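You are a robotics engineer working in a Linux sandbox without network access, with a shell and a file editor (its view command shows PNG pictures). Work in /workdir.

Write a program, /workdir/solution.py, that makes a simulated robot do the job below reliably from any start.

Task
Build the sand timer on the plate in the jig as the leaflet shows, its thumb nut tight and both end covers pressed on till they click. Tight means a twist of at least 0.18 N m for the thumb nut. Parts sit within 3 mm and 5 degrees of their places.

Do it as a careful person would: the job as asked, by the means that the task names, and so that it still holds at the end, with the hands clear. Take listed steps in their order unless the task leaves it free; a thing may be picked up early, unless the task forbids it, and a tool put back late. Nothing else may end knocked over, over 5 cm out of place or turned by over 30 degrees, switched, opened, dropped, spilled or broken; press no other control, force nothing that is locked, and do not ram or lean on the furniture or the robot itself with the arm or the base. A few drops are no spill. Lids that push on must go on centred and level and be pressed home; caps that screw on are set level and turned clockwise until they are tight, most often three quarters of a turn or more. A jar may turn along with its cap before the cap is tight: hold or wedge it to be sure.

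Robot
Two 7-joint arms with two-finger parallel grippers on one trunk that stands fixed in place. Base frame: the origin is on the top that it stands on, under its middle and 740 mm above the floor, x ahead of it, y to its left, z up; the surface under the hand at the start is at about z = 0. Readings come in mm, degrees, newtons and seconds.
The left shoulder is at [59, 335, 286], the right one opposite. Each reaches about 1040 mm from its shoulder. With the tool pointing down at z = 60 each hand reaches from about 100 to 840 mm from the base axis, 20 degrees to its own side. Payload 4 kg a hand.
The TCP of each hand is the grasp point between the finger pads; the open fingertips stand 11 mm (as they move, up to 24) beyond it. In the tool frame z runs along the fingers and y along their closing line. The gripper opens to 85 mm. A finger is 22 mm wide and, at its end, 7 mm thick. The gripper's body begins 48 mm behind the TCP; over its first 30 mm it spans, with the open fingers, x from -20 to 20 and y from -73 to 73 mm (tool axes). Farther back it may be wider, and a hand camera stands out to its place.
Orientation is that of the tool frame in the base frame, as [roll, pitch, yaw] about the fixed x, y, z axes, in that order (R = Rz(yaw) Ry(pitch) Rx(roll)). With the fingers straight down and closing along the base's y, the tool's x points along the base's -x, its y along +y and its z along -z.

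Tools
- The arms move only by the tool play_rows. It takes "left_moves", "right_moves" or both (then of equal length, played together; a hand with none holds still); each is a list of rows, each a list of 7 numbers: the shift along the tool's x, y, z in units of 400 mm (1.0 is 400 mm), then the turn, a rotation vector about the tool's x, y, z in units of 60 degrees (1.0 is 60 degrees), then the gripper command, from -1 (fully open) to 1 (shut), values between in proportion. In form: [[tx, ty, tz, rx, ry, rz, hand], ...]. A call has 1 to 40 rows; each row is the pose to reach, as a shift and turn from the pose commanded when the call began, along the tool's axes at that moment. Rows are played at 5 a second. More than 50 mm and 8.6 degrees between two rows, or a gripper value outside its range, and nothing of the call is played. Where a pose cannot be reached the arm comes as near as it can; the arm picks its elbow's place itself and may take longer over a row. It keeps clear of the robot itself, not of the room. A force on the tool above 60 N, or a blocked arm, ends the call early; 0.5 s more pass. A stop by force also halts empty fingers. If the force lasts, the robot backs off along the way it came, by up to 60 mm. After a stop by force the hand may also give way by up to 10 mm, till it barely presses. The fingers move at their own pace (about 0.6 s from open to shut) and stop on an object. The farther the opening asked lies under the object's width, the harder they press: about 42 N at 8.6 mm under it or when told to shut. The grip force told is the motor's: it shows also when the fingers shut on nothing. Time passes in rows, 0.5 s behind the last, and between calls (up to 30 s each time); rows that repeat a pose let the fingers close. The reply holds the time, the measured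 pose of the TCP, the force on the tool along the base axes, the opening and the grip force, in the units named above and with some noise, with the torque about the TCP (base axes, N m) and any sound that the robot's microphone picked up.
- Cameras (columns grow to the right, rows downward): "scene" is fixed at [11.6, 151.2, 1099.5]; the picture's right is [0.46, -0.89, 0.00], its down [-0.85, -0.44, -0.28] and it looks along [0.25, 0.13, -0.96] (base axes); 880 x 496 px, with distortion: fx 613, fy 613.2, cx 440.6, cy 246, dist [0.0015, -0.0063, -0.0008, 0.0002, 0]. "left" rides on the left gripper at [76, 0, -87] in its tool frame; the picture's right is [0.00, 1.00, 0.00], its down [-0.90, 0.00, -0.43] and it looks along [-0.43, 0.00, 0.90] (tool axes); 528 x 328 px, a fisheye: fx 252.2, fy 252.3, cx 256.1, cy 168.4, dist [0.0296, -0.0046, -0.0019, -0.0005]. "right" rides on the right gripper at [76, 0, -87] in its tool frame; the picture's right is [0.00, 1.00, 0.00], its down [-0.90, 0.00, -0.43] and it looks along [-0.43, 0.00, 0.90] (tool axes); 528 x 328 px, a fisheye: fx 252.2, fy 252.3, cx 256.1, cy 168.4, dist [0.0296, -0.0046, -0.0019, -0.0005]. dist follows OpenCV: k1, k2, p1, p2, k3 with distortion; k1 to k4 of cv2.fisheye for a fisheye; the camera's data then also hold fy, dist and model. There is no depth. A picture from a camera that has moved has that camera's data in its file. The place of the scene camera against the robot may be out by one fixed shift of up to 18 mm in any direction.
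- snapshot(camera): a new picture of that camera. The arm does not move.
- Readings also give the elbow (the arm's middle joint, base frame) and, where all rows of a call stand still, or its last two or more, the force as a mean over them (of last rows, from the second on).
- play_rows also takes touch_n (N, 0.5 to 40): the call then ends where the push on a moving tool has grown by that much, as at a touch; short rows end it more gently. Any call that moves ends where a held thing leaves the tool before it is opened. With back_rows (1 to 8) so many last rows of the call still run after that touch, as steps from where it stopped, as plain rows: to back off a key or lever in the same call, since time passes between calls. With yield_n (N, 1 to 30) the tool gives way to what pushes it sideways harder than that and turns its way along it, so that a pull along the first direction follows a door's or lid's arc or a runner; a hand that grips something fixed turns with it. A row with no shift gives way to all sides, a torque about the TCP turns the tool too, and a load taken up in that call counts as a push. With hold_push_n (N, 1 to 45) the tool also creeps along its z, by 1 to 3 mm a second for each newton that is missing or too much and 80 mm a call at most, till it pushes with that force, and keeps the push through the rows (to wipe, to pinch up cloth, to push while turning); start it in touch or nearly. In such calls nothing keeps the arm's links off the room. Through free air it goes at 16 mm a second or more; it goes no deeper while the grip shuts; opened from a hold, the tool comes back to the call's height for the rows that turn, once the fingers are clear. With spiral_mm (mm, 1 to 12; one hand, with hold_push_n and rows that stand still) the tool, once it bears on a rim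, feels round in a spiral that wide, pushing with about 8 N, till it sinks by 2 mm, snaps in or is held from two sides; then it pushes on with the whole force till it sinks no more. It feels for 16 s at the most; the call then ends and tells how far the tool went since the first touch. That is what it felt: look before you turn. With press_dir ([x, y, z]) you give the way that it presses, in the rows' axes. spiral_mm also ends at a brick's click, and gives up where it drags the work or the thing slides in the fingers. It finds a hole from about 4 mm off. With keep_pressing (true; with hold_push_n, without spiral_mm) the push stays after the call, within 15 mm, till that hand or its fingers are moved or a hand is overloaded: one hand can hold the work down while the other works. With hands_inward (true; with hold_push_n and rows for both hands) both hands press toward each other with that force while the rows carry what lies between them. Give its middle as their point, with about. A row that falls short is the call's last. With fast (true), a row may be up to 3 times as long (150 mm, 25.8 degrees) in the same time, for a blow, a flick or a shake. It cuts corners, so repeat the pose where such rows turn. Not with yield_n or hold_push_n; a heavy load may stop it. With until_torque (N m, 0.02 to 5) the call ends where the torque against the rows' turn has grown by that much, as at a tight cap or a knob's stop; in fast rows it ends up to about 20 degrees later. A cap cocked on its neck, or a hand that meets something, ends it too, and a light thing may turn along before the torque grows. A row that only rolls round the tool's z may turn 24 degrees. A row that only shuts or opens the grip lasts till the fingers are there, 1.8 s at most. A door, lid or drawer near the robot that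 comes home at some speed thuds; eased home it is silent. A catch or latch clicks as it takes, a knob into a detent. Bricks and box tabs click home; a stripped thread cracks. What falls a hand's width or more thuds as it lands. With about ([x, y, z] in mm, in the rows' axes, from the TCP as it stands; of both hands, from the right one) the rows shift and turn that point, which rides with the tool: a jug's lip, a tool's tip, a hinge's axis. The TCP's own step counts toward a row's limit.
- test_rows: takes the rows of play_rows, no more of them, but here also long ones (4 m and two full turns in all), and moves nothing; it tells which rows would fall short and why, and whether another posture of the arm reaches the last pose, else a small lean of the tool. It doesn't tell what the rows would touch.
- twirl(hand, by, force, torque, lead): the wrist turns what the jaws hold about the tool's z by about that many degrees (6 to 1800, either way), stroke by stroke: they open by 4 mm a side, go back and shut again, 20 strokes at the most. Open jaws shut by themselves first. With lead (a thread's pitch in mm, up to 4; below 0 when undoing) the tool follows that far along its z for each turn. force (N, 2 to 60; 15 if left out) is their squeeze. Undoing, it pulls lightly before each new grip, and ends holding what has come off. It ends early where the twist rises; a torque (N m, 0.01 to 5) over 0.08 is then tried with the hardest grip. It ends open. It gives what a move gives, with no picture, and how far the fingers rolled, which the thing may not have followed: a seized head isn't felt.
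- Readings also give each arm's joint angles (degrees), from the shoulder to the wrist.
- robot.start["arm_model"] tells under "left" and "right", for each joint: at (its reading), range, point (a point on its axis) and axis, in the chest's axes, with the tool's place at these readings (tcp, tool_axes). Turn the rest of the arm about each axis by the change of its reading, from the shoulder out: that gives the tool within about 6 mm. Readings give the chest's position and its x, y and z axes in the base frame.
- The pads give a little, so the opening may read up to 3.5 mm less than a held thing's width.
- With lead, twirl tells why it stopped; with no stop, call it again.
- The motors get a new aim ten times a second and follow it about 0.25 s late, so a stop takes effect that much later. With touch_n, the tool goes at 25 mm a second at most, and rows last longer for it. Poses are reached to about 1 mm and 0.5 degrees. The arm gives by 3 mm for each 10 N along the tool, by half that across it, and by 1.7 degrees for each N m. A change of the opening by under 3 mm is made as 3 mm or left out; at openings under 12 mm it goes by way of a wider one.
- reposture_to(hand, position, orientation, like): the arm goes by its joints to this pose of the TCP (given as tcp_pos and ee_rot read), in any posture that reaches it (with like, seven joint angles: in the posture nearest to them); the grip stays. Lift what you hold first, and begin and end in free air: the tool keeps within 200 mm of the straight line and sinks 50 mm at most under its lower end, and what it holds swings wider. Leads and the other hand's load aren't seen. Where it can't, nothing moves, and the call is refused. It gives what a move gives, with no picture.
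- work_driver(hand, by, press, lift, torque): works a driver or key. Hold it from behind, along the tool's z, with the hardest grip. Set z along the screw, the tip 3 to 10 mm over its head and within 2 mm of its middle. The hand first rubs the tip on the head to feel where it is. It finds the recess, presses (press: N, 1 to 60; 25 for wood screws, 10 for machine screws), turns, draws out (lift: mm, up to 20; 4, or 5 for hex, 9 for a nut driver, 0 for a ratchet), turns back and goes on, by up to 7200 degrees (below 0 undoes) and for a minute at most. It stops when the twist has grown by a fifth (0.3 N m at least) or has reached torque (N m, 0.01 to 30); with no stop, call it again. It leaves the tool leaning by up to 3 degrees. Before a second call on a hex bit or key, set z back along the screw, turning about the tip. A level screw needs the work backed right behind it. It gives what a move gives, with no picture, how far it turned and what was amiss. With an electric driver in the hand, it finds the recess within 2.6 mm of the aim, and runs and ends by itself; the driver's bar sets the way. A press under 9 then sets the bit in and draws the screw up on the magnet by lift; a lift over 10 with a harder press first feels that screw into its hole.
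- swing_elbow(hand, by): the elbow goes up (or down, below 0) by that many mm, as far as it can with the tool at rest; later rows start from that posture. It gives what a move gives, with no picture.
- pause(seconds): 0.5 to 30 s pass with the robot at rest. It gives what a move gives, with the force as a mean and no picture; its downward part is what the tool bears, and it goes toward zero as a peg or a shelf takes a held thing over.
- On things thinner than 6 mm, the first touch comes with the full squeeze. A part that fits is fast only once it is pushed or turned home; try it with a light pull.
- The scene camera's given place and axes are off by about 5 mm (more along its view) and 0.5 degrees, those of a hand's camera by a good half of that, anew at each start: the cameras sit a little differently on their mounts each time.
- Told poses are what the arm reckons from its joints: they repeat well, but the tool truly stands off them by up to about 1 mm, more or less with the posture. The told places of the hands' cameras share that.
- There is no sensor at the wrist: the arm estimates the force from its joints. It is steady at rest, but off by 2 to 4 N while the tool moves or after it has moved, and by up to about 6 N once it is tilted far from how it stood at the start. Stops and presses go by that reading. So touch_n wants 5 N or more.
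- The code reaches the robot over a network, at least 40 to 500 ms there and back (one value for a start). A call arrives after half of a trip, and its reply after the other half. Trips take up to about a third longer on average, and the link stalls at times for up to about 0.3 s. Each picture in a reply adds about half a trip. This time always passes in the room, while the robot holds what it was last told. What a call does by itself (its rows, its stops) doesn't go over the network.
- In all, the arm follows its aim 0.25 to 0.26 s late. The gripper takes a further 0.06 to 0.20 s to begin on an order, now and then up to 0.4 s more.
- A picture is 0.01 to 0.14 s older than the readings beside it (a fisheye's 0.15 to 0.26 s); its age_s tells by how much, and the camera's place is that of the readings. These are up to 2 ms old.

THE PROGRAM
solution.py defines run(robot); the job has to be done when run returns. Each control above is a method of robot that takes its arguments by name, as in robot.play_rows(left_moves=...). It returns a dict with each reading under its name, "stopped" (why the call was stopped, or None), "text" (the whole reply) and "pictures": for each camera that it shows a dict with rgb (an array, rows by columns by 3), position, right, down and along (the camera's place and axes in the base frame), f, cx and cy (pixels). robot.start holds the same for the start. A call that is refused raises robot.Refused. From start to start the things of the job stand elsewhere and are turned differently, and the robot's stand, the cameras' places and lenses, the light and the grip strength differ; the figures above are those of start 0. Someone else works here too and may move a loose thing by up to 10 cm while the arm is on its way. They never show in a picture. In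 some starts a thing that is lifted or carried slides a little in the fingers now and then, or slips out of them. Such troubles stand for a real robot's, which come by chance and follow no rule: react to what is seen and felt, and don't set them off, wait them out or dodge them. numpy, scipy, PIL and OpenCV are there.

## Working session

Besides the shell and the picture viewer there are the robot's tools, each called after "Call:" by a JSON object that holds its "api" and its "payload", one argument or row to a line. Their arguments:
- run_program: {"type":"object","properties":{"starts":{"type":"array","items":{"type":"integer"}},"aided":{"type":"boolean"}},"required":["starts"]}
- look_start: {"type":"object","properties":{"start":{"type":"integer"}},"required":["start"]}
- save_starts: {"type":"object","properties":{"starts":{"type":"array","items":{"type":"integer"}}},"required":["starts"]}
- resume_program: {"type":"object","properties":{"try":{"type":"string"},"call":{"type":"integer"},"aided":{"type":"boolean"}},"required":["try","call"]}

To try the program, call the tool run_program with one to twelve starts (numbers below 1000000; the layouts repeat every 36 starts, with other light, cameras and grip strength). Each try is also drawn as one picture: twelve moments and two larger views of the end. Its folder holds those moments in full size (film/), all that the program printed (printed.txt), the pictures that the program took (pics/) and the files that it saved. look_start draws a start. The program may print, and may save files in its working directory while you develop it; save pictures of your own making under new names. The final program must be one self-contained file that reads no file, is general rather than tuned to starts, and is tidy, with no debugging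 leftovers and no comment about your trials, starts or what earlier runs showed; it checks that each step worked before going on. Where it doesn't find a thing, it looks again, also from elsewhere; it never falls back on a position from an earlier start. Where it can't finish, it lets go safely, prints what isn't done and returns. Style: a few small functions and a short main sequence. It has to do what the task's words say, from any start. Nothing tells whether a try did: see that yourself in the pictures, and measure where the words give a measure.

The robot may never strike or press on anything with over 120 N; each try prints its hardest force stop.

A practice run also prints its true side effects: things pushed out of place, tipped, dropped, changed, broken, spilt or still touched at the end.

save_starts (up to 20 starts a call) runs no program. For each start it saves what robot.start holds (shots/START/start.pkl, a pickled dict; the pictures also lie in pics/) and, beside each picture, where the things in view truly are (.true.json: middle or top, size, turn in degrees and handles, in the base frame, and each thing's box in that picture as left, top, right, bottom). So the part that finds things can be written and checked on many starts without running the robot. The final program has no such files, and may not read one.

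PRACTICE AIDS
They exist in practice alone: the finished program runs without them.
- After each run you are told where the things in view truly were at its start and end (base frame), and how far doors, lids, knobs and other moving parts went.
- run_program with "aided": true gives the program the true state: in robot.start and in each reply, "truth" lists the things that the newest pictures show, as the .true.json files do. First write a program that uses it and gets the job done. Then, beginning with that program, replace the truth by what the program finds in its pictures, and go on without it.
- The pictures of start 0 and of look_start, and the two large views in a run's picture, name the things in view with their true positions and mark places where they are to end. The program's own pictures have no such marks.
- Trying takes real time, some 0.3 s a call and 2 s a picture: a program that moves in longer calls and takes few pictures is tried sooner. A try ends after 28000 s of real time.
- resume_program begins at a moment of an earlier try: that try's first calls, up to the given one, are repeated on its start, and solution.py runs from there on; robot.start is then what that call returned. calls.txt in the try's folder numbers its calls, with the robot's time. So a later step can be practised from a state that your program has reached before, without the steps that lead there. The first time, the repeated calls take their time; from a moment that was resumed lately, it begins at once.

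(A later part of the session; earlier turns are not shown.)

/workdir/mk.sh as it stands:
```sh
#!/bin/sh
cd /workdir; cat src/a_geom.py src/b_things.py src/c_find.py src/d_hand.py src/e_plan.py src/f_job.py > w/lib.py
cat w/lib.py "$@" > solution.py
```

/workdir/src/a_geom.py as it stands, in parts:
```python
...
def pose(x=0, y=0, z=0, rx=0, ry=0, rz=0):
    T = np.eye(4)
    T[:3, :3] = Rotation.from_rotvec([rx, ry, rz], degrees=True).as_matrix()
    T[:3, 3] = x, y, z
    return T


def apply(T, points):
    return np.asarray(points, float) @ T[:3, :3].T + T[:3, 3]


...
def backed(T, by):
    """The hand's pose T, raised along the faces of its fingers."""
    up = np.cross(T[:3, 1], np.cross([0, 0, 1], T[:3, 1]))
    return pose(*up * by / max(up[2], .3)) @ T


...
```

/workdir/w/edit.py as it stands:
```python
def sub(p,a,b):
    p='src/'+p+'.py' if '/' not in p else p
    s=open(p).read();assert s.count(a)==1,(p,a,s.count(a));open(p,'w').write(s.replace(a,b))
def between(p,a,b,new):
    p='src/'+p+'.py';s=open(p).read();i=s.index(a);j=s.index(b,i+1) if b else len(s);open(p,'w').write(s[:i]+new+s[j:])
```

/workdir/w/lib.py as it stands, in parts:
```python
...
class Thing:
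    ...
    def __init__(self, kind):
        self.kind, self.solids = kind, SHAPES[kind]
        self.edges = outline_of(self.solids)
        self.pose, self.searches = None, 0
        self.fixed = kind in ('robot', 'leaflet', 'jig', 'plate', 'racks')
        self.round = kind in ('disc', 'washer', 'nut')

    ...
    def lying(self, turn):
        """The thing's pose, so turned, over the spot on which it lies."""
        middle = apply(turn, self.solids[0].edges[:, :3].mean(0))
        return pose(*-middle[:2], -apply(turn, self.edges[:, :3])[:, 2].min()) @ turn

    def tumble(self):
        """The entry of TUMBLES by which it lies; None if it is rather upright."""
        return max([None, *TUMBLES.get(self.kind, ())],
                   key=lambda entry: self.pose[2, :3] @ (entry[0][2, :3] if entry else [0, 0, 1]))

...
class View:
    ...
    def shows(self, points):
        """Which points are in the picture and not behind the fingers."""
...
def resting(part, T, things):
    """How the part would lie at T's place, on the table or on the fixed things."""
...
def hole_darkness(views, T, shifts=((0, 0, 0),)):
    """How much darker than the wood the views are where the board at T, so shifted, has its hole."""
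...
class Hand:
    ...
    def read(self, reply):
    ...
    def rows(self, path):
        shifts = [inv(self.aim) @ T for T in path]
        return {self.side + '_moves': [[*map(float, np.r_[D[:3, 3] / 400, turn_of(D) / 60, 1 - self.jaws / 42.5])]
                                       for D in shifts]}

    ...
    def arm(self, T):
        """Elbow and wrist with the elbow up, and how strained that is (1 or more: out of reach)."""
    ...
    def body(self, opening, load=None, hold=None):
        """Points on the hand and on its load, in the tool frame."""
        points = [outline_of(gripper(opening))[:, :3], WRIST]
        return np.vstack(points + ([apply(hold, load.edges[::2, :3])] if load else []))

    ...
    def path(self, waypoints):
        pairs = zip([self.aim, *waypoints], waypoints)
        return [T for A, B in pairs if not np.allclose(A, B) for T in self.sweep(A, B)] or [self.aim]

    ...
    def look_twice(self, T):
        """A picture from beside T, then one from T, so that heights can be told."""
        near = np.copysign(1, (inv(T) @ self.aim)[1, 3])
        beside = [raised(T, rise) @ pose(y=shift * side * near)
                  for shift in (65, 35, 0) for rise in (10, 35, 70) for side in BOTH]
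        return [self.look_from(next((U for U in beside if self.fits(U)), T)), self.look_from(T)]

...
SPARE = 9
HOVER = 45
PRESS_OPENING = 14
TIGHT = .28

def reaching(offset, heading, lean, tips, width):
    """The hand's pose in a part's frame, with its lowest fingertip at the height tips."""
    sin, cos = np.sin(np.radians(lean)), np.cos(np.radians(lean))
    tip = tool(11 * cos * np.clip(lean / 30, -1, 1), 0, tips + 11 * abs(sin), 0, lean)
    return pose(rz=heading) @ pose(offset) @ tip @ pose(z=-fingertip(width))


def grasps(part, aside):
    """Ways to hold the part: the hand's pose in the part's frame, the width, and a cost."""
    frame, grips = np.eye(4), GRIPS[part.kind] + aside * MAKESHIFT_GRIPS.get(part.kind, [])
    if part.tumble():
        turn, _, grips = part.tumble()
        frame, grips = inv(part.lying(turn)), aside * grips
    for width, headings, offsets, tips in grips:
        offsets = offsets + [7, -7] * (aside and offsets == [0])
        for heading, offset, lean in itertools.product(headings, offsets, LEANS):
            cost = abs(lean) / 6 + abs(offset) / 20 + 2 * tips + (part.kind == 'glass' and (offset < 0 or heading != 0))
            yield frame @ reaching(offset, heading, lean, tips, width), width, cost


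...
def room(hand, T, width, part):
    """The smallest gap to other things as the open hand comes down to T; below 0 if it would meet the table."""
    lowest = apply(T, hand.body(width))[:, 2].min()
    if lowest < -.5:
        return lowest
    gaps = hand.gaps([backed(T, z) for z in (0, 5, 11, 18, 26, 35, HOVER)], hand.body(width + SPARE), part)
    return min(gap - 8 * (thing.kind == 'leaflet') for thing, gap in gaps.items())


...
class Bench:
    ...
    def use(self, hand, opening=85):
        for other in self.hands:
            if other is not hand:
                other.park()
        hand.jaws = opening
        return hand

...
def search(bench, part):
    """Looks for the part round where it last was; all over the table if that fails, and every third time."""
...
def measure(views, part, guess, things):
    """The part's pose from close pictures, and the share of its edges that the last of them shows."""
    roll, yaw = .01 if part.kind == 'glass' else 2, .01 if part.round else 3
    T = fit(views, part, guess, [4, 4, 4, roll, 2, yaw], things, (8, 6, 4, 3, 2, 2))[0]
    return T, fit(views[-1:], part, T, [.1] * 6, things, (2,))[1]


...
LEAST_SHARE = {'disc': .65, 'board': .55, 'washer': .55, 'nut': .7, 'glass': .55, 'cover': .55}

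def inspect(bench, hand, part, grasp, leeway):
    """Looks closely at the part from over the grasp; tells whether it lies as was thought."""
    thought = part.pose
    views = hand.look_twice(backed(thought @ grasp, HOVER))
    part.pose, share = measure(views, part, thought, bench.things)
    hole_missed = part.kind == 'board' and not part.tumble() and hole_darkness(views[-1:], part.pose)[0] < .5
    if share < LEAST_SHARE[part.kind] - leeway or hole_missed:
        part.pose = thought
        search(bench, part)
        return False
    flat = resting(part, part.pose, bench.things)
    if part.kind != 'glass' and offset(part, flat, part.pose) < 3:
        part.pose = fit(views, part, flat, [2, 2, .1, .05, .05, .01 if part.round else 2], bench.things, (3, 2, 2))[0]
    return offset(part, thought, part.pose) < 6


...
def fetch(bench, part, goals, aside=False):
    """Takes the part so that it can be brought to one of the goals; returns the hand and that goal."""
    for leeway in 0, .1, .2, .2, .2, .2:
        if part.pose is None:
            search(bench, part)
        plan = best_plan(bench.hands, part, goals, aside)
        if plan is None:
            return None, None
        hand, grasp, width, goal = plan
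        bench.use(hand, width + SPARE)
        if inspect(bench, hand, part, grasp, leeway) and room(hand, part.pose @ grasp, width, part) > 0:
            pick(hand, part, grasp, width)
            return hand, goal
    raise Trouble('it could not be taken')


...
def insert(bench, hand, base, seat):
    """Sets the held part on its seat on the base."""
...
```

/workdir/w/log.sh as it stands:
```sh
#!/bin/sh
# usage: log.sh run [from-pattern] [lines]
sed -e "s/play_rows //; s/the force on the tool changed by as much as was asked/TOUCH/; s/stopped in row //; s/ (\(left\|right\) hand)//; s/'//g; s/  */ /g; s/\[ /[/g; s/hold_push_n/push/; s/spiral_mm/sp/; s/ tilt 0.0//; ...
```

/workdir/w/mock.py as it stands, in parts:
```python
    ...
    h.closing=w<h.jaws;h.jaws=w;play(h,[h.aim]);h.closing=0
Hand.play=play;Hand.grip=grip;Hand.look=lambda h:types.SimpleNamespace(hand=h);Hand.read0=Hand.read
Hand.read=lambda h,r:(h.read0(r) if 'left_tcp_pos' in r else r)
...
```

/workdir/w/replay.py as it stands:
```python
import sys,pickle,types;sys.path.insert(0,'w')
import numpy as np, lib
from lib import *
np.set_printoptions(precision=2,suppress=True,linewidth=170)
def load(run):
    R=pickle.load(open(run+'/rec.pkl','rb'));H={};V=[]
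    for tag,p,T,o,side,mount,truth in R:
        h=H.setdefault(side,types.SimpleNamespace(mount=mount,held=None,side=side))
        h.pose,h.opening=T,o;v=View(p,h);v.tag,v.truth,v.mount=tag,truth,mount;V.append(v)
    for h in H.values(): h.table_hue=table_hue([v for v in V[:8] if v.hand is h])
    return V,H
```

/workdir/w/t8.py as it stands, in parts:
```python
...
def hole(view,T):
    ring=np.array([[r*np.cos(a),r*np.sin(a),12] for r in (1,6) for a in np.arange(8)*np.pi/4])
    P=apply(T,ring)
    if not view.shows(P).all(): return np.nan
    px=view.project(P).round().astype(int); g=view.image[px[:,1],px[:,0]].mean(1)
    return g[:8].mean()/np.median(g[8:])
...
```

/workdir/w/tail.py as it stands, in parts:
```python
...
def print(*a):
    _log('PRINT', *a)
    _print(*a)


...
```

```bash
cd /workdir; cp -r src src_027; python3 - <<'E'
import sys;sys.path.insert(0,'w')
from edit import *
sub('a_geom' if 'self.pose, self.searches = None, 0' in open('src/a_geom.py').read() else 'b_things',
    "self.pose, self.searches = None, 0","self.pose, self.searches, self.tried = None, 0, []")
sub('e_plan','''    lowest = apply(T, hand.body(width))[:, 2].min()
''','''    lowest = min(apply(T, hand.body(width))[:, 2].min(), hand.arm(T)[1][2] - LOWEST_WRIST)
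''')
sub('e_plan',"HOVER = 45\n","HOVER = 45\nLOWEST_WRIST = 170\n")
sub('e_plan','''    """Ways to hold the part: the hand's pose in the part's frame, the width, and a cost."""''',
'''    """Ways to hold the part: the hand's pose in the part's frame, the width, and a cost that grows with each try."""''')
sub('e_plan','''            cost = abs(lean) / 6 + abs(offset) / 20 + 2 * tips + (part.kind == 'glass' and (offset < 0 or heading != 0))
            yield frame @ reaching(offset, heading, lean, tips, width), width, cost
''','''            grasp = frame @ reaching(offset, heading, lean, tips, width)
            cost = abs(lean) / 6 + abs(offset) / 20 + 2 * tips + (part.kind == 'glass' and (offset < 0 or heading != 0))
            changes = [part.pose @ grasp - T for T in part.tried]
            tries = sum(norm(change[:3, 3]) < 25 and norm(change[:3, 1]) < .75 for change in changes)
            yield grasp, width, cost + tries ** 3
''')
sub('f_job','''        bench.use(hand, width + SPARE)
        if inspect''','''        bench.use(hand, width + SPARE)
        part.tried.append(part.pose @ grasp)
        if inspect''')
between('f_job',"def inspect(","    flat = resting(",'''def is_there(views, part, share):
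    """Whether the last view shows enough of the part's edges and, if it looks on the board's middle, the hole."""
    if part.kind == 'board' and not part.tumble() and views[-1].shows(apply(part.pose, [(0, 0, 12)]))[0]:
        return share > LEAST_SHARE['board'] and hole_darkness(views[-1:], part.pose)[0] > .5
    return share > LEAST_SHARE[part.kind]


def inspect(bench, hand, part, grasp, leeway):
    """Looks closely at the part from over the grasp; tells whether it lies as was thought."""
    thought = part.pose
    views = hand.look_twice(backed(thought @ grasp, HOVER))
    part.pose, share = measure(views, part, thought, bench.things)
    if part.kind == 'cover' and part.searches:
        upturned, other_share = measure(views, part, part.pose @ part.lying(pose(ry=180)), bench.things)
        if other_share > share + .05:
            part.pose, share = upturned, other_share
    if not is_there(views, part, share + leeway):
        part.pose = thought
        search(bench, part)
        return False
''')
E
sed -i 's/^Hand.play=play;/lib.is_there=lambda *a:True\nHand.play=play;/' w/mock.py
./mk.sh; cat > w/t14.py <<'E'
from replay import *
import re,glob
for run in ['runs/028_start39']+sorted(glob.glob('runs/027*')):
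    L=open(run+'/log.txt').read();rows={}
    for m in re.finditer(r'fit inspect #(\d+) board \[(.*?)\] yaw (\S+) tilt (\S+) share (\S+)',L):
        rows.setdefault(int(m[1]),(np.array(m[2].split(),float),float(m[3])))
    V,H=load(run);o=[]
    for i,(p,yaw) in rows.items():
        V[i].hand.mount=V[i].mount;T=pose(*p,rz=yaw)
        o.append(f"{i}:{V[i].shows(apply(T,[(0,0,12)]))[0]} {hole_darkness(V[i:i+1],T)[0]:.2f}")
    print(run[5:],*o)
E
OMP_NUM_THREADS=1 python3 w/t14.py; OMP_NUM_THREADS=1 timeout 500 python3 w/mock.py | grep -E '!!|Error|aside|gap'
```

```text
028_start39 21:False 0.00 26:False 0.00 31:False 0.00 41:False 0.00 46:False 0.00 51:False 0.00 64:True 0.79
027_start60 24:True 0.83
027_start61 21:True 0.83
027_start62 21:True 0.77
027_start63 29:True 0.84
027_start64 24:True 0.77
027_start65 21:True 0.87 26:True 0.88
027_start66 21:True 0.73
027_start67 21:True 0.85
027_start68 21:True 0.76
027_start69 21:True 0.74
027_start70 24:True 0.88
027_start71 21:True 0.80
2 12s 1024 di:r bo:l12@0 wa:r nu:r gl:r@36 co:l co:l36(gap3)
8 15s 991 di:r bo:l12@0 wa:r nu:r gl:r@36(gap4) co:r co:r12
9 20s 1009 di:l bo:r36@33 aside bo:r24@30 wa:l nu:l gl:l@36 co:r(gap1) co:r
10 14s 1129 gl:l@36 aside di:r bo:l12@0 wa:r nu:l12 gl:l@36 co:l co:l
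13 12s 1061 di:r bo:l12@0 gl:r@36 aside wa:r nu:r gl:r@36 co:l co:r
14 20s 1165 gl:l@-36 aside di:l bo:r@-0 wa:l nu:l gl:l@-36 co:r36w34 aside co:l12 co:l
15 11s 1179 gl:l@-50 aside di:r bo:l12@0 wa:r nu:l gl:r@36 co:l co:l36
18 16s 1216 gl:r@50 aside di:l bo:l12@0 wa:l nu:r gl:r@36 co:l co:r
20 13s 955 di:r bo:r@0 wa:r nu:r gl:l@36 co:l(gap3) co:l(gap3)
21 14s 1109 di:l bo:r@-0 gl:r@-36 aside wa:l nu:l gl:r@-36 co:r48 co:l
24 12s 1132 gl:l@-36 aside di:l bo:r@0 wa:l nu:r gl:l@-36 co:r co:r
25 28s 1161 di:r bo:l@0 HIGH253 wa:r nu:r gl:l@85 co:l co:r12w34 aside co:l
27 13s 1091 gl:l@-36 aside di:r bo:l12@0 wa:r nu:l gl:l@-36 co:l co:r24
28 11s 993 gl:l12@-37 aside di:r bo:r@-0 wa:r nu:r12 gl:l@-36 co:l co:l24
34 12s 1114 gl:l@68 aside di:r bo:l12@0 wa:r nu:r gl:l@36 co:l co:r
35 12s 988 di:l bo:l@-0 wa:l nu:r gl:l@36 co:l24 co:l12w34 aside co:l
```

```bash
cd /workdir; ./mk.sh w/tail.py; awk 'length>120{print FILENAME":"FNR": "length}' src/*.py; cat > w/sum.sh <<'E'
#!/bin/sh
for d in runs/$1_start*; do echo "${d#runs/} torque $(grep -c 'torque asked for' $d/log.txt) snaps $(grep -c 'heard.*snap' $d/log.txt) searches $(grep -c SEARCH $d/log.txt) aside $(grep -c 'PUT DOWN' $d/log.txt) spirals $(grep -c spiral_mm $d/log.txt) blocked $(grep -c 'blocked' $d/log.txt) $(grep -o 'heard.*' $d/log.txt | grep -v snap | tr '\n' ';')"; done
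E
chmod +x w/sum.sh
```

```text
(no output)
```

Call:
{"api": "run_program", "payload": {
  "starts": [72,73,74,75,76,77,78,79,80,81,82,83],
  "aided": false
}}

```text
start 72: the program ran to its end; ended at 779 s after 377 calls; force stops 0; side effects: none; picture: runs/029_start72/film.png
truly, at the start (base frame, mm): spacer disc middle [235.0, 358.0, 16.0], turned -90.0 degrees; brass washer middle [235.0, 292.0, 15.0], turned -90.0 degrees; scale board middle [295.0, 568.0, 25.0], turned -124.0 degrees; sand glass middle [440.0, -49.0, 9.0], turned -162.0 degrees; thumb nut middle [165.0, 250.0, 6.0], turned 176.0 degrees; end cover middle [187.0, 172.0, 9.0], turned 116.0 degrees; end cover middle [451.0, -125.0, 9.0], turned 162.0 degrees; wall plate middle [370.0, 210.0, 34.0], turned -90.0 degrees; leaflet middle [611.0, 284.0, 133.0], turned -98.0 degrees
truly, at the end (base frame, mm): scale board middle [370.0, 211.0, 57.0], turned 90.0 degrees; sand glass middle [370.0, 212.0, 71.0], turned -90.0 degrees; thumb nut middle [370.0, 210.0, 52.0], turned 142.0 degrees; end cover middle [371.0, 88.0, 80.0], turned 90.0 degrees; end cover middle [370.0, 334.0, 80.0], turned -90.0 degrees

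start 73: the program ran to its end; ended at 680 s after 369 calls; force stops 0; side effects: none; picture: runs/029_start73/film.png
truly, at the start (base frame, mm): spacer disc middle [235.0, 208.0, 16.0], turned -90.0 degrees; brass washer middle [242.0, 146.0, 15.0], turned -78.0 degrees; scale board middle [500.0, 342.0, 25.0], turned 105.0 degrees; sand glass middle [355.0, -173.0, 16.0], turned 49.0 degrees; thumb nut middle [261.0, 48.0, 6.0], turned 33.0 degrees; end cover middle [166.0, 33.0, 9.0], turned -78.0 degrees; end cover middle [401.0, -316.0, 9.0], turned 103.0 degrees; leaflet middle [685.0, 7.0, 133.0], turned -90.0 degrees; wall plate middle [370.0, 60.0, 34.0], turned -90.0 degrees
truly, at the end (base frame, mm): scale board middle [370.0, 60.0, 57.0], turned 90.0 degrees; sand glass middle [370.0, 60.0, 71.0], turned -90.0 degrees; thumb nut middle [370.0, 60.0, 52.0], turned 0.0 degrees; end cover middle [370.0, 183.0, 80.0], turned -89.0 degrees; end cover middle [371.0, -63.0, 80.0], turned -90.0 degrees

start 74: the program ran to its end; ended at 673 s after 365 calls; force stops 0; side effects: none; picture: runs/029_start74/film.png
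truly, at the start (base frame, mm): spacer disc middle [185.0, 158.0, 16.0], turned -90.0 degrees; brass washer middle [188.0, 91.0, 15.0], turned -89.0 degrees; scale board middle [367.0, 325.0, 25.0], turned -50.0 degrees; sand glass middle [376.0, -224.0, 9.0], turned -9.0 degrees; thumb nut middle [206.0, 12.0, 6.0], turned 124.0 degrees; end cover middle [126.0, 15.0, 9.0], turned -67.0 degrees; end cover middle [333.0, -309.0, 9.0], turned 24.0 degrees; leaflet middle [615.0, 74.0, 133.0], turned -94.0 degrees; wall plate middle [320.0, 10.0, 34.0], turned -90.0 degrees
truly, at the end (base frame, mm): scale board middle [320.0, 11.0, 57.0], turned -90.0 degrees; sand glass middle [320.0, 10.0, 71.0], turned -90.0 degrees; thumb nut middle [320.0, 10.0, 52.0], turned 106.0 degrees; end cover middle [320.0, 134.0, 80.0], turned -90.0 degrees; end cover middle [320.0, -112.0, 80.0], turned -90.0 degrees

start 75: the program ran to its end; ended at 719 s after 376 calls; force stops 0; side effects: none; picture: runs/029_start75/film.png
truly, at the start (base frame, mm): spacer disc middle [658.0, 115.0, 16.0], turned 180.0 degrees; brass washer middle [592.0, 115.0, 15.0], turned 180.0 degrees; scale board middle [835.0, -44.0, 25.0], turned 36.0 degrees; sand glass middle [162.0, 81.0, 9.0], turned 113.0 degrees; thumb nut middle [532.0, 65.0, 6.0], turned -177.0 degrees; end cover middle [343.0, 201.0, 9.0], turned -153.0 degrees; end cover middle [289.0, -94.0, 9.0], turned -175.0 degrees; leaflet middle [575.0, -290.0, 133.0], turned -179.0 degrees; wall plate middle [510.0, -20.0, 34.0], turned 180.0 degrees
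truly, at the end (base frame, mm): scale board middle [510.0, -20.0, 57.0], turned 0.0 degrees; sand glass middle [510.0, -20.0, 71.0], turned 0.0 degrees; thumb nut middle [510.0, -20.0, 52.0], turned -168.0 degrees; end cover middle [387.0, -20.0, 80.0], turned -180.0 degrees; end cover middle [633.0, -20.0, 80.0], turned 180.0 degrees

start 76: the program ran to its end; ended at 724 s after 373 calls; force stops 0; side effects: none; picture: runs/029_start76/film.png
truly, at the start (base frame, mm): spacer disc middle [235.0, 308.0, 16.0], turned -90.0 degrees; brass washer middle [235.0, 242.0, 15.0], turned -90.0 degrees; scale board middle [381.0, 488.0, 25.0], turned 17.0 degrees; sand glass middle [335.0, -258.0, 9.0], turned 40.0 degrees; thumb nut middle [169.0, 234.0, 6.0], turned 7.0 degrees; end cover middle [494.0, 43.0, 9.0], turned 39.0 degrees; end cover middle [254.0, -213.0, 9.0], turned 32.0 degrees; wall plate middle [370.0, 160.0, 34.0], turned -90.0 degrees; leaflet middle [662.0, 140.0, 133.0], turned -96.0 degrees
truly, at the end (base frame, mm): scale board middle [370.0, 160.0, 57.0], turned -90.0 degrees; sand glass middle [370.0, 159.0, 71.0], turned -90.0 degrees; thumb nut middle [370.0, 160.0, 52.0], turned -27.0 degrees; end cover middle [369.0, 283.0, 80.0], turned 89.0 degrees

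start 77: the program ran to its end; ended at 771 s after 408 calls; force stops 0; side effects: none; picture: runs/029_start77/film.png
truly, at the start (base frame, mm): spacer disc middle [235.0, 258.0, 16.0], turned -90.0 degrees; brass washer middle [235.0, 192.0, 15.0], turned -90.0 degrees; scale board middle [442.0, 447.0, 25.0], turned 111.0 degrees; sand glass middle [363.0, -105.0, 16.0], turned -51.0 degrees; thumb nut middle [327.0, 311.0, 6.0], turned 143.0 degrees; end cover middle [187.0, 80.0, 9.0], turned 163.0 degrees; end cover middle [358.0, -248.0, 9.0], turned -157.0 degrees; wall plate middle [370.0, 110.0, 34.0], turned -90.0 degrees; leaflet middle [638.0, 11.0, 133.0], turned -102.0 degrees
truly, at the end (base frame, mm): scale board middle [370.0, 110.0, 57.0], turned 90.0 degrees; sand glass middle [370.0, 109.0, 71.0], turned -90.0 degrees; thumb nut middle [370.0, 110.0, 52.0], turned 124.0 degrees; end cover middle [370.0, 233.0, 80.0], turned -90.0 degrees; end cover middle [371.0, -13.0, 80.0], turned 90.0 degrees
cover: it slipped out of the fingers; looking again

start 78: the program ran to its end; ended at 777 s after 368 calls; force stops 0; side effects: none; picture: runs/029_start78/film.png
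truly, at the start (base frame, mm): spacer disc middle [185.0, 258.0, 16.0], turned -90.0 degrees; brass washer middle [185.0, 192.0, 15.0], turned -90.0 degrees; scale board middle [355.0, 405.0, 25.0], turned -144.0 degrees; sand glass middle [338.0, -243.0, 9.0], turned -115.0 degrees; thumb nut middle [205.0, 115.0, 6.0], turned 121.0 degrees; end cover middle [377.0, -68.0, 9.0], turned -100.0 degrees; end cover middle [212.0, -214.0, 9.0], turned 77.0 degrees; leaflet middle [574.0, 59.0, 133.0], turned -84.0 degrees; wall plate middle [320.0, 110.0, 34.0], turned -90.0 degrees
truly, at the end (base frame, mm): scale board middle [320.0, 109.0, 57.0], turned 90.0 degrees; sand glass middle [320.0, 109.0, 71.0], turned -90.0 degrees; thumb nut middle [320.0, 110.0, 52.0], turned 84.0 degrees; end cover middle [320.0, 232.0, 80.0], turned -90.0 degrees; end cover middle [321.0, -14.0, 80.0], turned 90.0 degrees

start 79: the program ran to its end; ended at 880 s after 395 calls; force stops 0; side effects: none; picture: runs/029_start79/film.png
truly, at the start (base frame, mm): spacer disc middle [185.0, 358.0, 16.0], turned -90.0 degrees; brass washer middle [185.0, 292.0, 15.0], turned -90.0 degrees; scale board middle [414.0, 565.0, 25.0], turned -137.0 degrees; sand glass middle [217.0, 198.0, 9.0], turned 92.0 degrees; thumb nut middle [89.0, 231.0, 6.0], turned -7.0 degrees; end cover middle [282.0, 0.0, 9.0], turned -51.0 degrees; end cover middle [301.0, -106.0, 9.0], turned -165.0 degrees; leaflet middle [576.0, 117.0, 133.0], turned -102.0 degrees; wall plate middle [320.0, 210.0, 34.0], turned -90.0 degrees
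truly, at the end (base frame, mm): scale board middle [320.0, 210.0, 57.0], turned 90.0 degrees; sand glass middle [320.0, 210.0, 71.0], turned 90.0 degrees; thumb nut middle [320.0, 210.0, 52.0], turned -107.0 degrees; end cover middle [320.0, 333.0, 80.0], turned 90.0 degrees; end cover middle [320.0, 87.0, 80.0], turned 90.0 degrees
nut: the fingers did not close on it; looking again

start 80: the program ran to its end; ended at 706 s after 367 calls; force stops 0; side effects: none; picture: runs/029_start80/film.png
truly, at the start (base frame, mm): spacer disc middle [235.0, 359.0, 16.0], turned -93.0 degrees; brass washer middle [225.0, 290.0, 15.0], turned -91.0 degrees; scale board middle [352.0, 552.0, 25.0], turned 25.0 degrees; sand glass middle [292.0, 8.0, 13.0], turned 178.0 degrees; thumb nut middle [196.0, 179.0, 6.0], turned 138.0 degrees; end cover middle [123.0, 217.0, 9.0], turned -31.0 degrees; end cover middle [458.0, -154.0, 9.0], turned 85.0 degrees; leaflet middle [569.0, 173.0, 133.0], turned -82.0 degrees; wall plate middle [370.0, 210.0, 34.0], turned -90.0 degrees
truly, at the end (base frame, mm): scale board middle [370.0, 210.0, 57.0], turned -90.0 degrees; sand glass middle [370.0, 211.0, 71.0], turned -90.0 degrees; thumb nut middle [370.0, 210.0, 52.0], turned 105.0 degrees; end cover middle [370.0, 87.0, 80.0], turned 89.0 degrees; end cover middle [370.0, 333.0, 80.0], turned -90.0 degrees

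start 81: the program ran to its end; ended at 841 s after 415 calls; force stops 0; side effects: none; picture: runs/029_start81/film.png
truly, at the start (base frame, mm): spacer disc middle [658.0, 115.0, 16.0], turned -180.0 degrees; brass washer middle [592.0, 115.0, 15.0], turned -180.0 degrees; scale board middle [768.0, 86.0, 25.0], turned -96.0 degrees; sand glass middle [250.0, -73.0, 15.0], turned 1.0 degrees; thumb nut middle [535.0, 164.0, 6.0], turned -164.0 degrees; end cover middle [286.0, -7.0, 9.0], turned 13.0 degrees; end cover middle [134.0, 39.0, 9.0], turned -76.0 degrees; wall plate middle [510.0, -20.0, 34.0], turned -180.0 degrees; leaflet middle [590.0, -261.0, 133.0], turned -165.0 degrees
truly, at the end (base frame, mm): scale board middle [511.0, -20.0, 57.0], turned -180.0 degrees; sand glass middle [511.0, -20.0, 71.0], turned 0.0 degrees; thumb nut middle [510.0, -20.0, 52.0], turned 147.0 degrees; end cover middle [634.0, -19.0, 80.0], turned 0.0 degrees; end cover middle [388.0, -21.0, 80.0], turned -180.0 degrees
cover: it slipped out of the fingers; looking again

start 82: the program ran to its end; ended at 763 s after 398 calls; force stops 0; side effects: none; picture: runs/029_start82/film.png
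truly, at the start (base frame, mm): spacer disc middle [235.0, 308.0, 16.0], turned -90.0 degrees; brass washer middle [235.0, 242.0, 15.0], turned -90.0 degrees; scale board middle [326.0, 464.0, 25.0], turned 39.0 degrees; sand glass middle [432.0, -67.0, 16.0], turned -71.0 degrees; thumb nut middle [158.0, -16.0, 6.0], turned 141.0 degrees; end cover middle [337.0, -30.0, 9.0], turned -79.0 degrees; end cover middle [288.0, -215.0, 9.0], turned -43.0 degrees; wall plate middle [370.0, 160.0, 34.0], turned -90.0 degrees; leaflet middle [656.0, 160.0, 133.0], turned -86.0 degrees
truly, at the end (base frame, mm): scale board middle [370.0, 160.0, 57.0], turned -90.0 degrees; sand glass middle [370.0, 158.0, 71.0], turned -90.0 degrees; thumb nut middle [370.0, 160.0, 52.0], turned 149.0 degrees; end cover middle [370.0, 37.0, 80.0], turned -90.0 degrees; end cover middle [370.0, 283.0, 80.0], turned -90.0 degrees

start 83: the program ran to its end; ended at 756 s after 367 calls; force stops 0; side effects: none; picture: runs/029_start83/film.png
truly, at the start (base frame, mm): spacer disc middle [234.0, 313.0, 16.0], turned -90.0 degrees; brass washer middle [235.0, 242.0, 15.0], turned -90.0 degrees; scale board middle [416.0, 424.0, 25.0], turned 178.0 degrees; sand glass middle [196.0, 189.0, 15.0], turned -176.0 degrees; thumb nut middle [280.0, 282.0, 6.0], turned 163.0 degrees; end cover middle [387.0, -102.0, 9.0], turned -131.0 degrees; end cover middle [320.0, -232.0, 9.0], turned -54.0 degrees; wall plate middle [370.0, 160.0, 34.0], turned -90.0 degrees; leaflet middle [604.0, 26.0, 133.0], turned -93.0 degrees
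truly, at the end (base frame, mm): scale board middle [370.0, 160.0, 57.0], turned 90.0 degrees; sand glass middle [370.0, 160.0, 71.0], turned 90.0 degrees; thumb nut middle [370.0, 160.0, 52.0], turned -170.0 degrees; end cover middle [370.0, 283.0, 80.0], turned -90.0 degrees; end cover middle [371.0, 37.0, 80.0], turned -90.0 degrees
```

```bash
cd /workdir; w/sum.sh 029; w/log.sh 029_start76 'picked cover' 50 | grep -v 'moved 0 $' | grep -E 'sits|press|snap|push'
```

```text
029_start72 torque 1 snaps 2 searches 0 aside 0 spirals 2 blocked 0 
029_start73 torque 1 snaps 2 searches 0 aside 0 spirals 2 blocked 0 
029_start74 torque 1 snaps 2 searches 0 aside 0 spirals 2 blocked 0 
029_start75 torque 1 snaps 2 searches 0 aside 0 spirals 2 blocked 0 
029_start76 torque 1 snaps 2 searches 0 aside 0 spirals 2 blocked 0 
029_start77 torque 1 snaps 2 searches 1 aside 0 spirals 1 blocked 0 
029_start78 torque 1 snaps 2 searches 0 aside 0 spirals 1 blocked 0 
029_start79 torque 1 snaps 2 searches 1 aside 0 spirals 1 blocked 0 
029_start80 torque 1 snaps 2 searches 0 aside 0 spirals 2 blocked 0 
029_start81 torque 1 snaps 2 searches 1 aside 1 spirals 1 blocked 0 
029_start82 torque 1 snaps 2 searches 0 aside 1 spirals 2 blocked 0 
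029_start83 torque 1 snaps 2 searches 0 aside 0 spirals 2 blocked 0 
[308 623s] l {push: 5, sp: 4} z 96.2 F [0.1, 1.7, 0.7] w 51.9 row 6: it sank and bears again, or is held from two sides 
[316 630s] fit sits #53 cover [368.9 36.6 72.9] yaw 89.5 tilt 0.2 share 0.84 moved 1.9 
[316 630s] sits True
[341 664s] l {push: 5, sp: 4} z 95.1 F [0.4, -1.4, 2.7] w 51.9 row 6: it sank and bears again, or is held from two sides 
[349 671s] fit sits #59 cover [369.1 282.9 72.6] yaw 89.2 tilt 0.6 share 0.76 moved 1.8 
[349 671s] sits True
[352 683s] press left [314.1 -8.7 114.1 8.4] tilt 179.99726443076253
[352 683s] press right [479.9 49.7 114.1 -49.8] tilt 179.9966714514501
[364 704s] l {push: 5} z 113.6 F [-0.3, -0.3, 5.3] w 14 
[365 706s] l {push: 24} z 112.3 F [-3.4, -0.8, 23.2] w 14 heard: snap
[366 707s] l {push: 5} z 112.5 F [0.3, 0.4, 5.4] w 14 
[367 710s] r {push: 24} z 112.2 F [-6.1, -3.5, 23.4] w 12 heard: snap
[368 712s] r {push: 5} z 112.3 F [-2.2, -1, 4.6] w 11.6 
```

View /workdir/runs/029_start76/film.png

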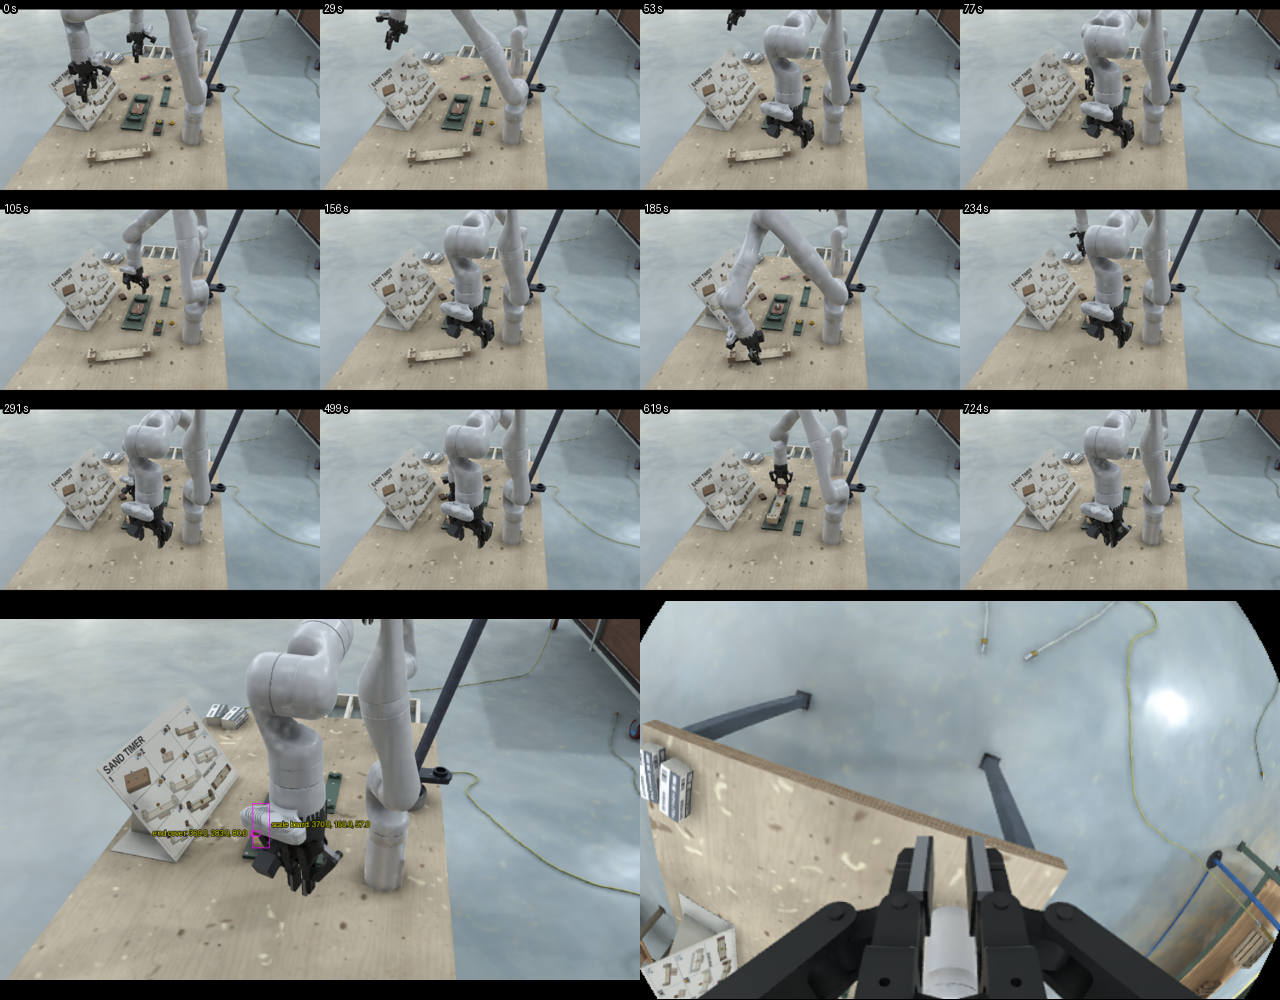

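```bash
cd /workdir; ./mk.sh; python3 - <<'E'
import ast,re,collections
s=open('solution.py').read();t=ast.parse(s)
names=[n.name for n in ast.walk(t) if isinstance(n,(ast.FunctionDef,ast.ClassDef))]
names+=[x.id for n in t.body if isinstance(n,ast.Assign) for g in n.targets for x in ast.walk(g) if isinstance(x,ast.Name)]
names+=[a.asname or a.name for n in t.body if isinstance(n,(ast.Import,ast.ImportFrom)) for a in n.names]
print('used once:',[n for n in names if len(re.findall(r'\b'+n+r'\b',s))<2])
print('longest functions:',sorted([(n.end_lineno-n.lineno+1,n.name) for n in ast.walk(t) if isinstance(n,ast.FunctionDef)])[-6:])
print(len(s.splitlines()),'lines')
E
grep -nE 'open\(|pickle|truth|print\(|TODO|debug|start[0-9]|trial' solution.py; grep -n '^ *#' solution.py | grep -v -- '-----'; md5sum solution.py; cp solution.py w/final_030.py
```

```text
used once: ['__getitem__']
longest functions: [(20, 'tighten'), (21, 'insert'), (22, 'run'), (26, 'install'), (29, 'route'), (31, 'fit')]
1340 lines
1187:            print(f'While backing off: {trouble}')
1210:            print(f'{part.kind}: {trouble}; looking again')
1237:        print(f'{part.kind}: {trouble}; looking whether it fell into place')
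1313:            print(f'covers: {trouble}; trying another way')
1339:        print(f'Stopped: {trouble}. Not done:', ', '.join(step[0] for step in steps))
132:# How else a fallen part may lie: its turn, the turns at which it is set down again so that it tips
133:# toward upright, and its grips (width, headings, offsets along it, height of the fingertips).
344:# Hue against the table's (log red/green, log green/blue), and how far it may stray.
347:# What each thing shows from above (colour, patch, weight), and after what turn it looks the same.
775:# For each part: width, headings, offsets along the part, height of the fingertips.
784:# These only serve to bring a fallen part to a better place.
1037:# How high over its seat a part first meets the stud, rim or pegs, and under what height it counts as in.
1040:# The share of its edges that a close picture shows of a part that is really there.
5a4ffad9e980b566836ad8d82e4019b1  solution.py
```

Call:
{"api": "run_program", "payload": {
  "starts": [84,85,86,87,88,89,90,91,92,93,94,95],
  "aided": false
}}

```text
start 84: the program ran to its end; ended at 848 s after 408 calls; force stops 0; side effects: none; picture: runs/030_start84/film.png
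truly, at the start (base frame, mm): spacer disc middle [235.0, 208.0, 16.0], turned -90.0 degrees; brass washer middle [228.0, 143.0, 15.0], turned -95.0 degrees; scale board middle [347.0, 369.0, 25.0], turned 9.0 degrees; sand glass middle [325.0, -255.0, 9.0], turned 94.0 degrees; thumb nut middle [290.0, 87.0, 6.0], turned 156.0 degrees; end cover middle [167.0, 70.0, 9.0], turned 163.0 degrees; end cover middle [519.0, -251.0, 9.0], turned 38.0 degrees; wall plate middle [370.0, 60.0, 34.0], turned -90.0 degrees; leaflet middle [677.0, 105.0, 133.0], turned -89.0 degrees
truly, at the end (base frame, mm): scale board middle [370.0, 60.0, 57.0], turned -90.0 degrees; sand glass middle [370.0, 60.0, 71.0], turned 90.0 degrees; thumb nut middle [370.0, 60.0, 52.0], turned 135.0 degrees; end cover middle [370.0, -63.0, 80.0], turned -91.0 degrees
nut: it slipped out of the fingers; looking again

start 85: the program ran to its end; ended at 785 s after 396 calls; force stops 0; side effects: none; picture: runs/030_start85/film.png
truly, at the start (base frame, mm): spacer disc middle [185.0, 208.0, 16.0], turned -90.0 degrees; brass washer middle [185.0, 142.0, 15.0], turned -90.0 degrees; scale board middle [261.0, 389.0, 25.0], turned 39.0 degrees; sand glass middle [213.0, 31.0, 18.0], turned 110.0 degrees; thumb nut middle [152.0, 38.0, 6.0], turned 46.0 degrees; end cover middle [454.0, -221.0, 9.0], turned -5.0 degrees; end cover middle [300.0, -183.0, 9.0], turned 33.0 degrees; wall plate middle [320.0, 60.0, 34.0], turned -90.0 degrees; leaflet middle [624.0, -5.0, 133.0], turned -87.0 degrees
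truly, at the end (base frame, mm): scale board middle [320.0, 60.0, 57.0], turned -90.0 degrees; sand glass middle [320.0, 60.0, 71.0], turned 90.0 degrees; thumb nut middle [320.0, 60.0, 52.0], turned 9.0 degrees; end cover middle [319.0, 183.0, 80.0], turned 90.0 degrees; end cover middle [320.0, -63.0, 80.0], turned 90.0 degrees

start 86: the program ran to its end; ended at 762 s after 421 calls; force stops 0; side effects: none; picture: runs/030_start86/film.png
truly, at the start (base frame, mm): spacer disc middle [392.0, -65.0, 16.0], turned 0.0 degrees; brass washer middle [455.0, -59.0, 15.0], turned 1.0 degrees; scale board middle [218.0, 47.0, 25.0], turned -72.0 degrees; sand glass middle [691.0, 120.0, 19.0], turned -103.0 degrees; thumb nut middle [504.0, -9.0, 6.0], turned -132.0 degrees; end cover middle [549.0, -89.0, 9.0], turned 144.0 degrees; end cover middle [876.0, -121.0, 9.0], turned 127.0 degrees; leaflet middle [423.0, 354.0, 133.0], turned -2.0 degrees; wall plate middle [540.0, 70.0, 34.0], turned 0.0 degrees
truly, at the end (base frame, mm): scale board middle [540.0, 70.0, 57.0], turned -180.0 degrees; sand glass middle [541.0, 70.0, 71.0], turned -180.0 degrees; thumb nut middle [540.0, 70.0, 52.0], turned -92.0 degrees; end cover middle [663.0, 71.0, 80.0], turned 180.0 degrees; end cover middle [417.0, 69.0, 80.0], turned 180.0 degrees

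start 87: the program ran to its end; ended at 918 s after 429 calls; force stops 0; side effects: none; picture: runs/030_start87/film.png
truly, at the start (base frame, mm): spacer disc middle [235.0, 258.0, 16.0], turned -90.0 degrees; brass washer middle [232.0, 189.0, 15.0], turned -87.0 degrees; scale board middle [315.0, 465.0, 25.0], turned 50.0 degrees; sand glass middle [336.0, -10.0, 21.0], turned -1.0 degrees; thumb nut middle [293.0, -239.0, 6.0], turned -36.0 degrees; end cover middle [113.0, -9.0, 9.0], turned -58.0 degrees; end cover middle [383.0, -115.0, 9.0], turned 15.0 degrees; wall plate middle [370.0, 110.0, 34.0], turned -90.0 degrees; leaflet middle [631.0, 97.0, 133.0], turned -91.0 degrees
truly, at the end (base frame, mm): scale board middle [370.0, 110.0, 57.0], turned 90.0 degrees; sand glass middle [370.0, 109.0, 71.0], turned 90.0 degrees; thumb nut middle [370.0, 110.0, 52.0], turned -6.0 degrees; end cover middle [370.0, 233.0, 80.0], turned -90.0 degrees; end cover middle [370.0, -13.0, 80.0], turned -90.0 degrees
board: it slipped out of the fingers; looking again

start 88: the program ran to its end; ended at 711 s after 374 calls; force stops 0; side effects: none; picture: runs/030_start88/film.png
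truly, at the start (base frame, mm): spacer disc middle [135.0, 258.0, 16.0], turned -90.0 degrees; brass washer middle [135.0, 192.0, 15.0], turned -90.0 degrees; scale board middle [273.0, 446.0, 25.0], turned 74.0 degrees; sand glass middle [390.0, -173.0, 9.0], turned -170.0 degrees; thumb nut middle [41.0, 229.0, 6.0], turned 44.0 degrees; end cover middle [162.0, 103.0, 9.0], turned 132.0 degrees; end cover middle [360.0, -149.0, 9.0], turned -91.0 degrees; leaflet middle [535.0, 162.0, 133.0], turned -92.0 degrees; wall plate middle [270.0, 110.0, 34.0], turned -90.0 degrees
truly, at the end (base frame, mm): brass washer middle [270.0, 110.0, 45.0], turned -45.0 degrees; scale board middle [270.0, 110.0, 57.0], turned -90.0 degrees; sand glass middle [270.0, 111.0, 71.0], turned -90.0 degrees; thumb nut middle [270.0, 110.0, 52.0], turned -167.0 degrees; end cover middle [270.0, -13.0, 80.0], turned 90.0 degrees; end cover middle [270.0, 233.0, 80.0], turned -91.0 degrees

start 89: the program ran to its end; ended at 788 s after 369 calls; force stops 0; side effects: none; picture: runs/030_start89/film.png
truly, at the start (base frame, mm): spacer disc middle [185.0, 358.0, 16.0], turned -90.0 degrees; brass washer middle [185.0, 292.0, 15.0], turned -90.0 degrees; scale board middle [195.0, 474.0, 25.0], turned -165.0 degrees; sand glass middle [385.0, -73.0, 9.0], turned 50.0 degrees; thumb nut middle [120.0, 45.0, 6.0], turned 67.0 degrees; end cover middle [172.0, 209.0, 9.0], turned 153.0 degrees; end cover middle [301.0, -29.0, 9.0], turned -63.0 degrees; wall plate middle [320.0, 210.0, 34.0], turned -90.0 degrees; leaflet middle [554.0, 316.0, 133.0], turned -90.0 degrees
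truly, at the end (base frame, mm): scale board middle [320.0, 210.0, 57.0], turned 90.0 degrees; sand glass middle [320.0, 210.0, 71.0], turned 90.0 degrees; thumb nut middle [320.0, 210.0, 52.0], turned 78.0 degrees; end cover middle [320.0, 87.0, 80.0], turned -89.0 degrees; end cover middle [320.0, 333.0, 80.0], turned 90.0 degrees

start 90: the program ran to its end; ended at 902 s after 423 calls; force stops 0; side effects: none; picture: runs/030_start90/film.png
truly, at the start (base frame, mm): spacer disc middle [608.0, 65.0, 16.0], turned 180.0 degrees; brass washer middle [542.0, 65.0, 15.0], turned 180.0 degrees; scale board middle [744.0, 79.0, 25.0], turned 117.0 degrees; sand glass middle [290.0, -57.0, 19.0], turned 109.0 degrees; thumb nut middle [479.0, 113.0, 6.0], turned -40.0 degrees; end cover middle [353.0, 219.0, 9.0], turned -56.0 degrees; end cover middle [145.0, -35.0, 9.0], turned -4.0 degrees; wall plate middle [460.0, -70.0, 34.0], turned 180.0 degrees; leaflet middle [560.0, -297.0, 133.0], turned -180.0 degrees
truly, at the end (base frame, mm): scale board middle [461.0, -70.0, 57.0], turned -180.0 degrees; sand glass middle [461.0, -70.0, 71.0], turned 0.0 degrees; thumb nut middle [460.0, -70.0, 52.0], turned -75.0 degrees; end cover middle [584.0, -70.0, 80.0], turned -180.0 degrees; end cover middle [338.0, -70.0, 80.0], turned 0.0 degrees
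board: it slipped out of the fingers; looking again

start 91: the program ran to its end; ended at 832 s after 374 calls; force stops 0; side effects: none; picture: runs/030_start91/film.png
truly, at the start (base frame, mm): spacer disc middle [185.0, 208.0, 16.0], turned -90.0 degrees; brass washer middle [190.0, 138.0, 15.0], turned -90.0 degrees; scale board middle [417.0, 319.0, 25.0], turned -12.0 degrees; sand glass middle [185.0, -235.0, 9.0], turned -2.0 degrees; thumb nut middle [227.0, 13.0, 6.0], turned 93.0 degrees; end cover middle [373.0, -203.0, 9.0], turned 154.0 degrees; end cover middle [176.0, -270.0, 9.0], turned 16.0 degrees; leaflet middle [552.0, -73.0, 133.0], turned -93.0 degrees; wall plate middle [320.0, 60.0, 34.0], turned -90.0 degrees
truly, at the end (base frame, mm): scale board middle [320.0, 59.0, 57.0], turned -90.0 degrees; sand glass middle [320.0, 60.0, 71.0], turned -90.0 degrees; thumb nut middle [320.0, 60.0, 52.0], turned 91.0 degrees; end cover middle [320.0, 182.0, 80.0], turned 90.0 degrees; end cover middle [320.0, -64.0, 80.0], turned -90.0 degrees

start 92: the program ran to its end; ended at 719 s after 364 calls; force stops 0; side effects: none; picture: runs/030_start92/film.png
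truly, at the start (base frame, mm): spacer disc middle [135.0, 158.0, 16.0], turned -90.0 degrees; brass washer middle [132.0, 93.0, 15.0], turned -87.0 degrees; scale board middle [291.0, 242.0, 25.0], turned -3.0 degrees; sand glass middle [303.0, -343.0, 9.0], turned 85.0 degrees; thumb nut middle [300.0, 332.0, 6.0], turned -87.0 degrees; end cover middle [185.0, -135.0, 9.0], turned 158.0 degrees; end cover middle [205.0, -227.0, 9.0], turned 97.0 degrees; leaflet middle [477.0, -109.0, 133.0], turned -86.0 degrees; wall plate middle [270.0, 10.0, 34.0], turned -90.0 degrees
truly, at the end (base frame, mm): scale board middle [270.0, 9.0, 57.0], turned 90.0 degrees; sand glass middle [270.0, 9.0, 71.0], turned 90.0 degrees; thumb nut middle [270.0, 10.0, 52.0], turned -126.0 degrees; end cover middle [270.0, -114.0, 80.0], turned 90.0 degrees; end cover middle [270.0, 132.0, 80.0], turned 90.0 degrees

start 93: the program ran to its end; ended at 970 s after 505 calls; force stops 0; side effects: none; picture: runs/030_start93/film.png
truly, at the start (base frame, mm): spacer disc middle [392.0, -65.0, 16.0], turned 0.0 degrees; brass washer middle [458.0, -65.0, 15.0], turned 0.0 degrees; scale board middle [239.0, 59.0, 25.0], turned -60.0 degrees; sand glass middle [459.0, -113.0, 21.0], turned 92.0 degrees; thumb nut middle [570.0, -16.0, 6.0], turned -109.0 degrees; end cover middle [744.0, 196.0, 9.0], turned -89.0 degrees; end cover middle [902.0, -23.0, 9.0], turned 172.0 degrees; leaflet middle [437.0, 341.0, 133.0], turned -9.0 degrees; wall plate middle [540.0, 70.0, 34.0], turned 0.0 degrees
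truly, at the end (base frame, mm): scale board middle [540.0, 70.0, 57.0], turned 0.0 degrees; sand glass middle [539.0, 70.0, 71.0], turned 0.0 degrees; thumb nut middle [540.0, 70.0, 52.0], turned -84.0 degrees; end cover middle [663.0, 71.0, 80.0], turned 0.0 degrees; end cover middle [417.0, 69.0, 80.0], turned -180.0 degrees
board: it slipped out of the fingers; looking again
cover: it does not sit right; looking again

start 94: the program ran to its end; ended at 739 s after 387 calls; force stops 0; side effects: none; picture: runs/030_start94/film.png
truly, at the start (base frame, mm): spacer disc middle [235.0, 258.0, 16.0], turned -90.0 degrees; brass washer middle [235.0, 192.0, 15.0], turned -90.0 degrees; scale board middle [394.0, 451.0, 25.0], turned 148.0 degrees; sand glass middle [420.0, -99.0, 9.0], turned -136.0 degrees; thumb nut middle [135.0, 128.0, 6.0], turned -14.0 degrees; end cover middle [448.0, -136.0, 9.0], turned -66.0 degrees; end cover middle [240.0, -226.0, 9.0], turned 29.0 degrees; wall plate middle [370.0, 110.0, 34.0], turned -90.0 degrees; leaflet middle [662.0, 208.0, 133.0], turned -89.0 degrees
truly, at the end (base frame, mm): scale board middle [370.0, 110.0, 57.0], turned 90.0 degrees; sand glass middle [370.0, 111.0, 71.0], turned -90.0 degrees; thumb nut middle [370.0, 110.0, 52.0], turned -47.0 degrees; end cover middle [369.0, 233.0, 80.0], turned -90.0 degrees; end cover middle [371.0, -13.0, 80.0], turned 90.0 degrees

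start 95: the program ran to its end; ended at 754 s after 380 calls; force stops 0; side effects: none; picture: runs/030_start95/film.png
truly, at the start (base frame, mm): spacer disc middle [235.0, 258.0, 16.0], turned -90.0 degrees; brass washer middle [235.0, 192.0, 15.0], turned -90.0 degrees; scale board middle [435.0, 395.0, 25.0], turned -13.0 degrees; sand glass middle [287.0, -153.0, 13.0], turned -168.0 degrees; thumb nut middle [137.0, 122.0, 6.0], turned -90.0 degrees; end cover middle [86.0, 49.0, 9.0], turned -144.0 degrees; end cover middle [254.0, -250.0, 9.0], turned 140.0 degrees; wall plate middle [370.0, 110.0, 34.0], turned -90.0 degrees; leaflet middle [604.0, 51.0, 133.0], turned -81.0 degrees
truly, at the end (base frame, mm): scale board middle [370.0, 110.0, 57.0], turned -90.0 degrees; sand glass middle [370.0, 110.0, 71.0], turned 90.0 degrees; thumb nut middle [370.0, 110.0, 52.0], turned -124.0 degrees; end cover middle [370.0, 233.0, 80.0], turned 90.0 degrees; end cover middle [370.0, -13.0, 80.0], turned 90.0 degrees
```

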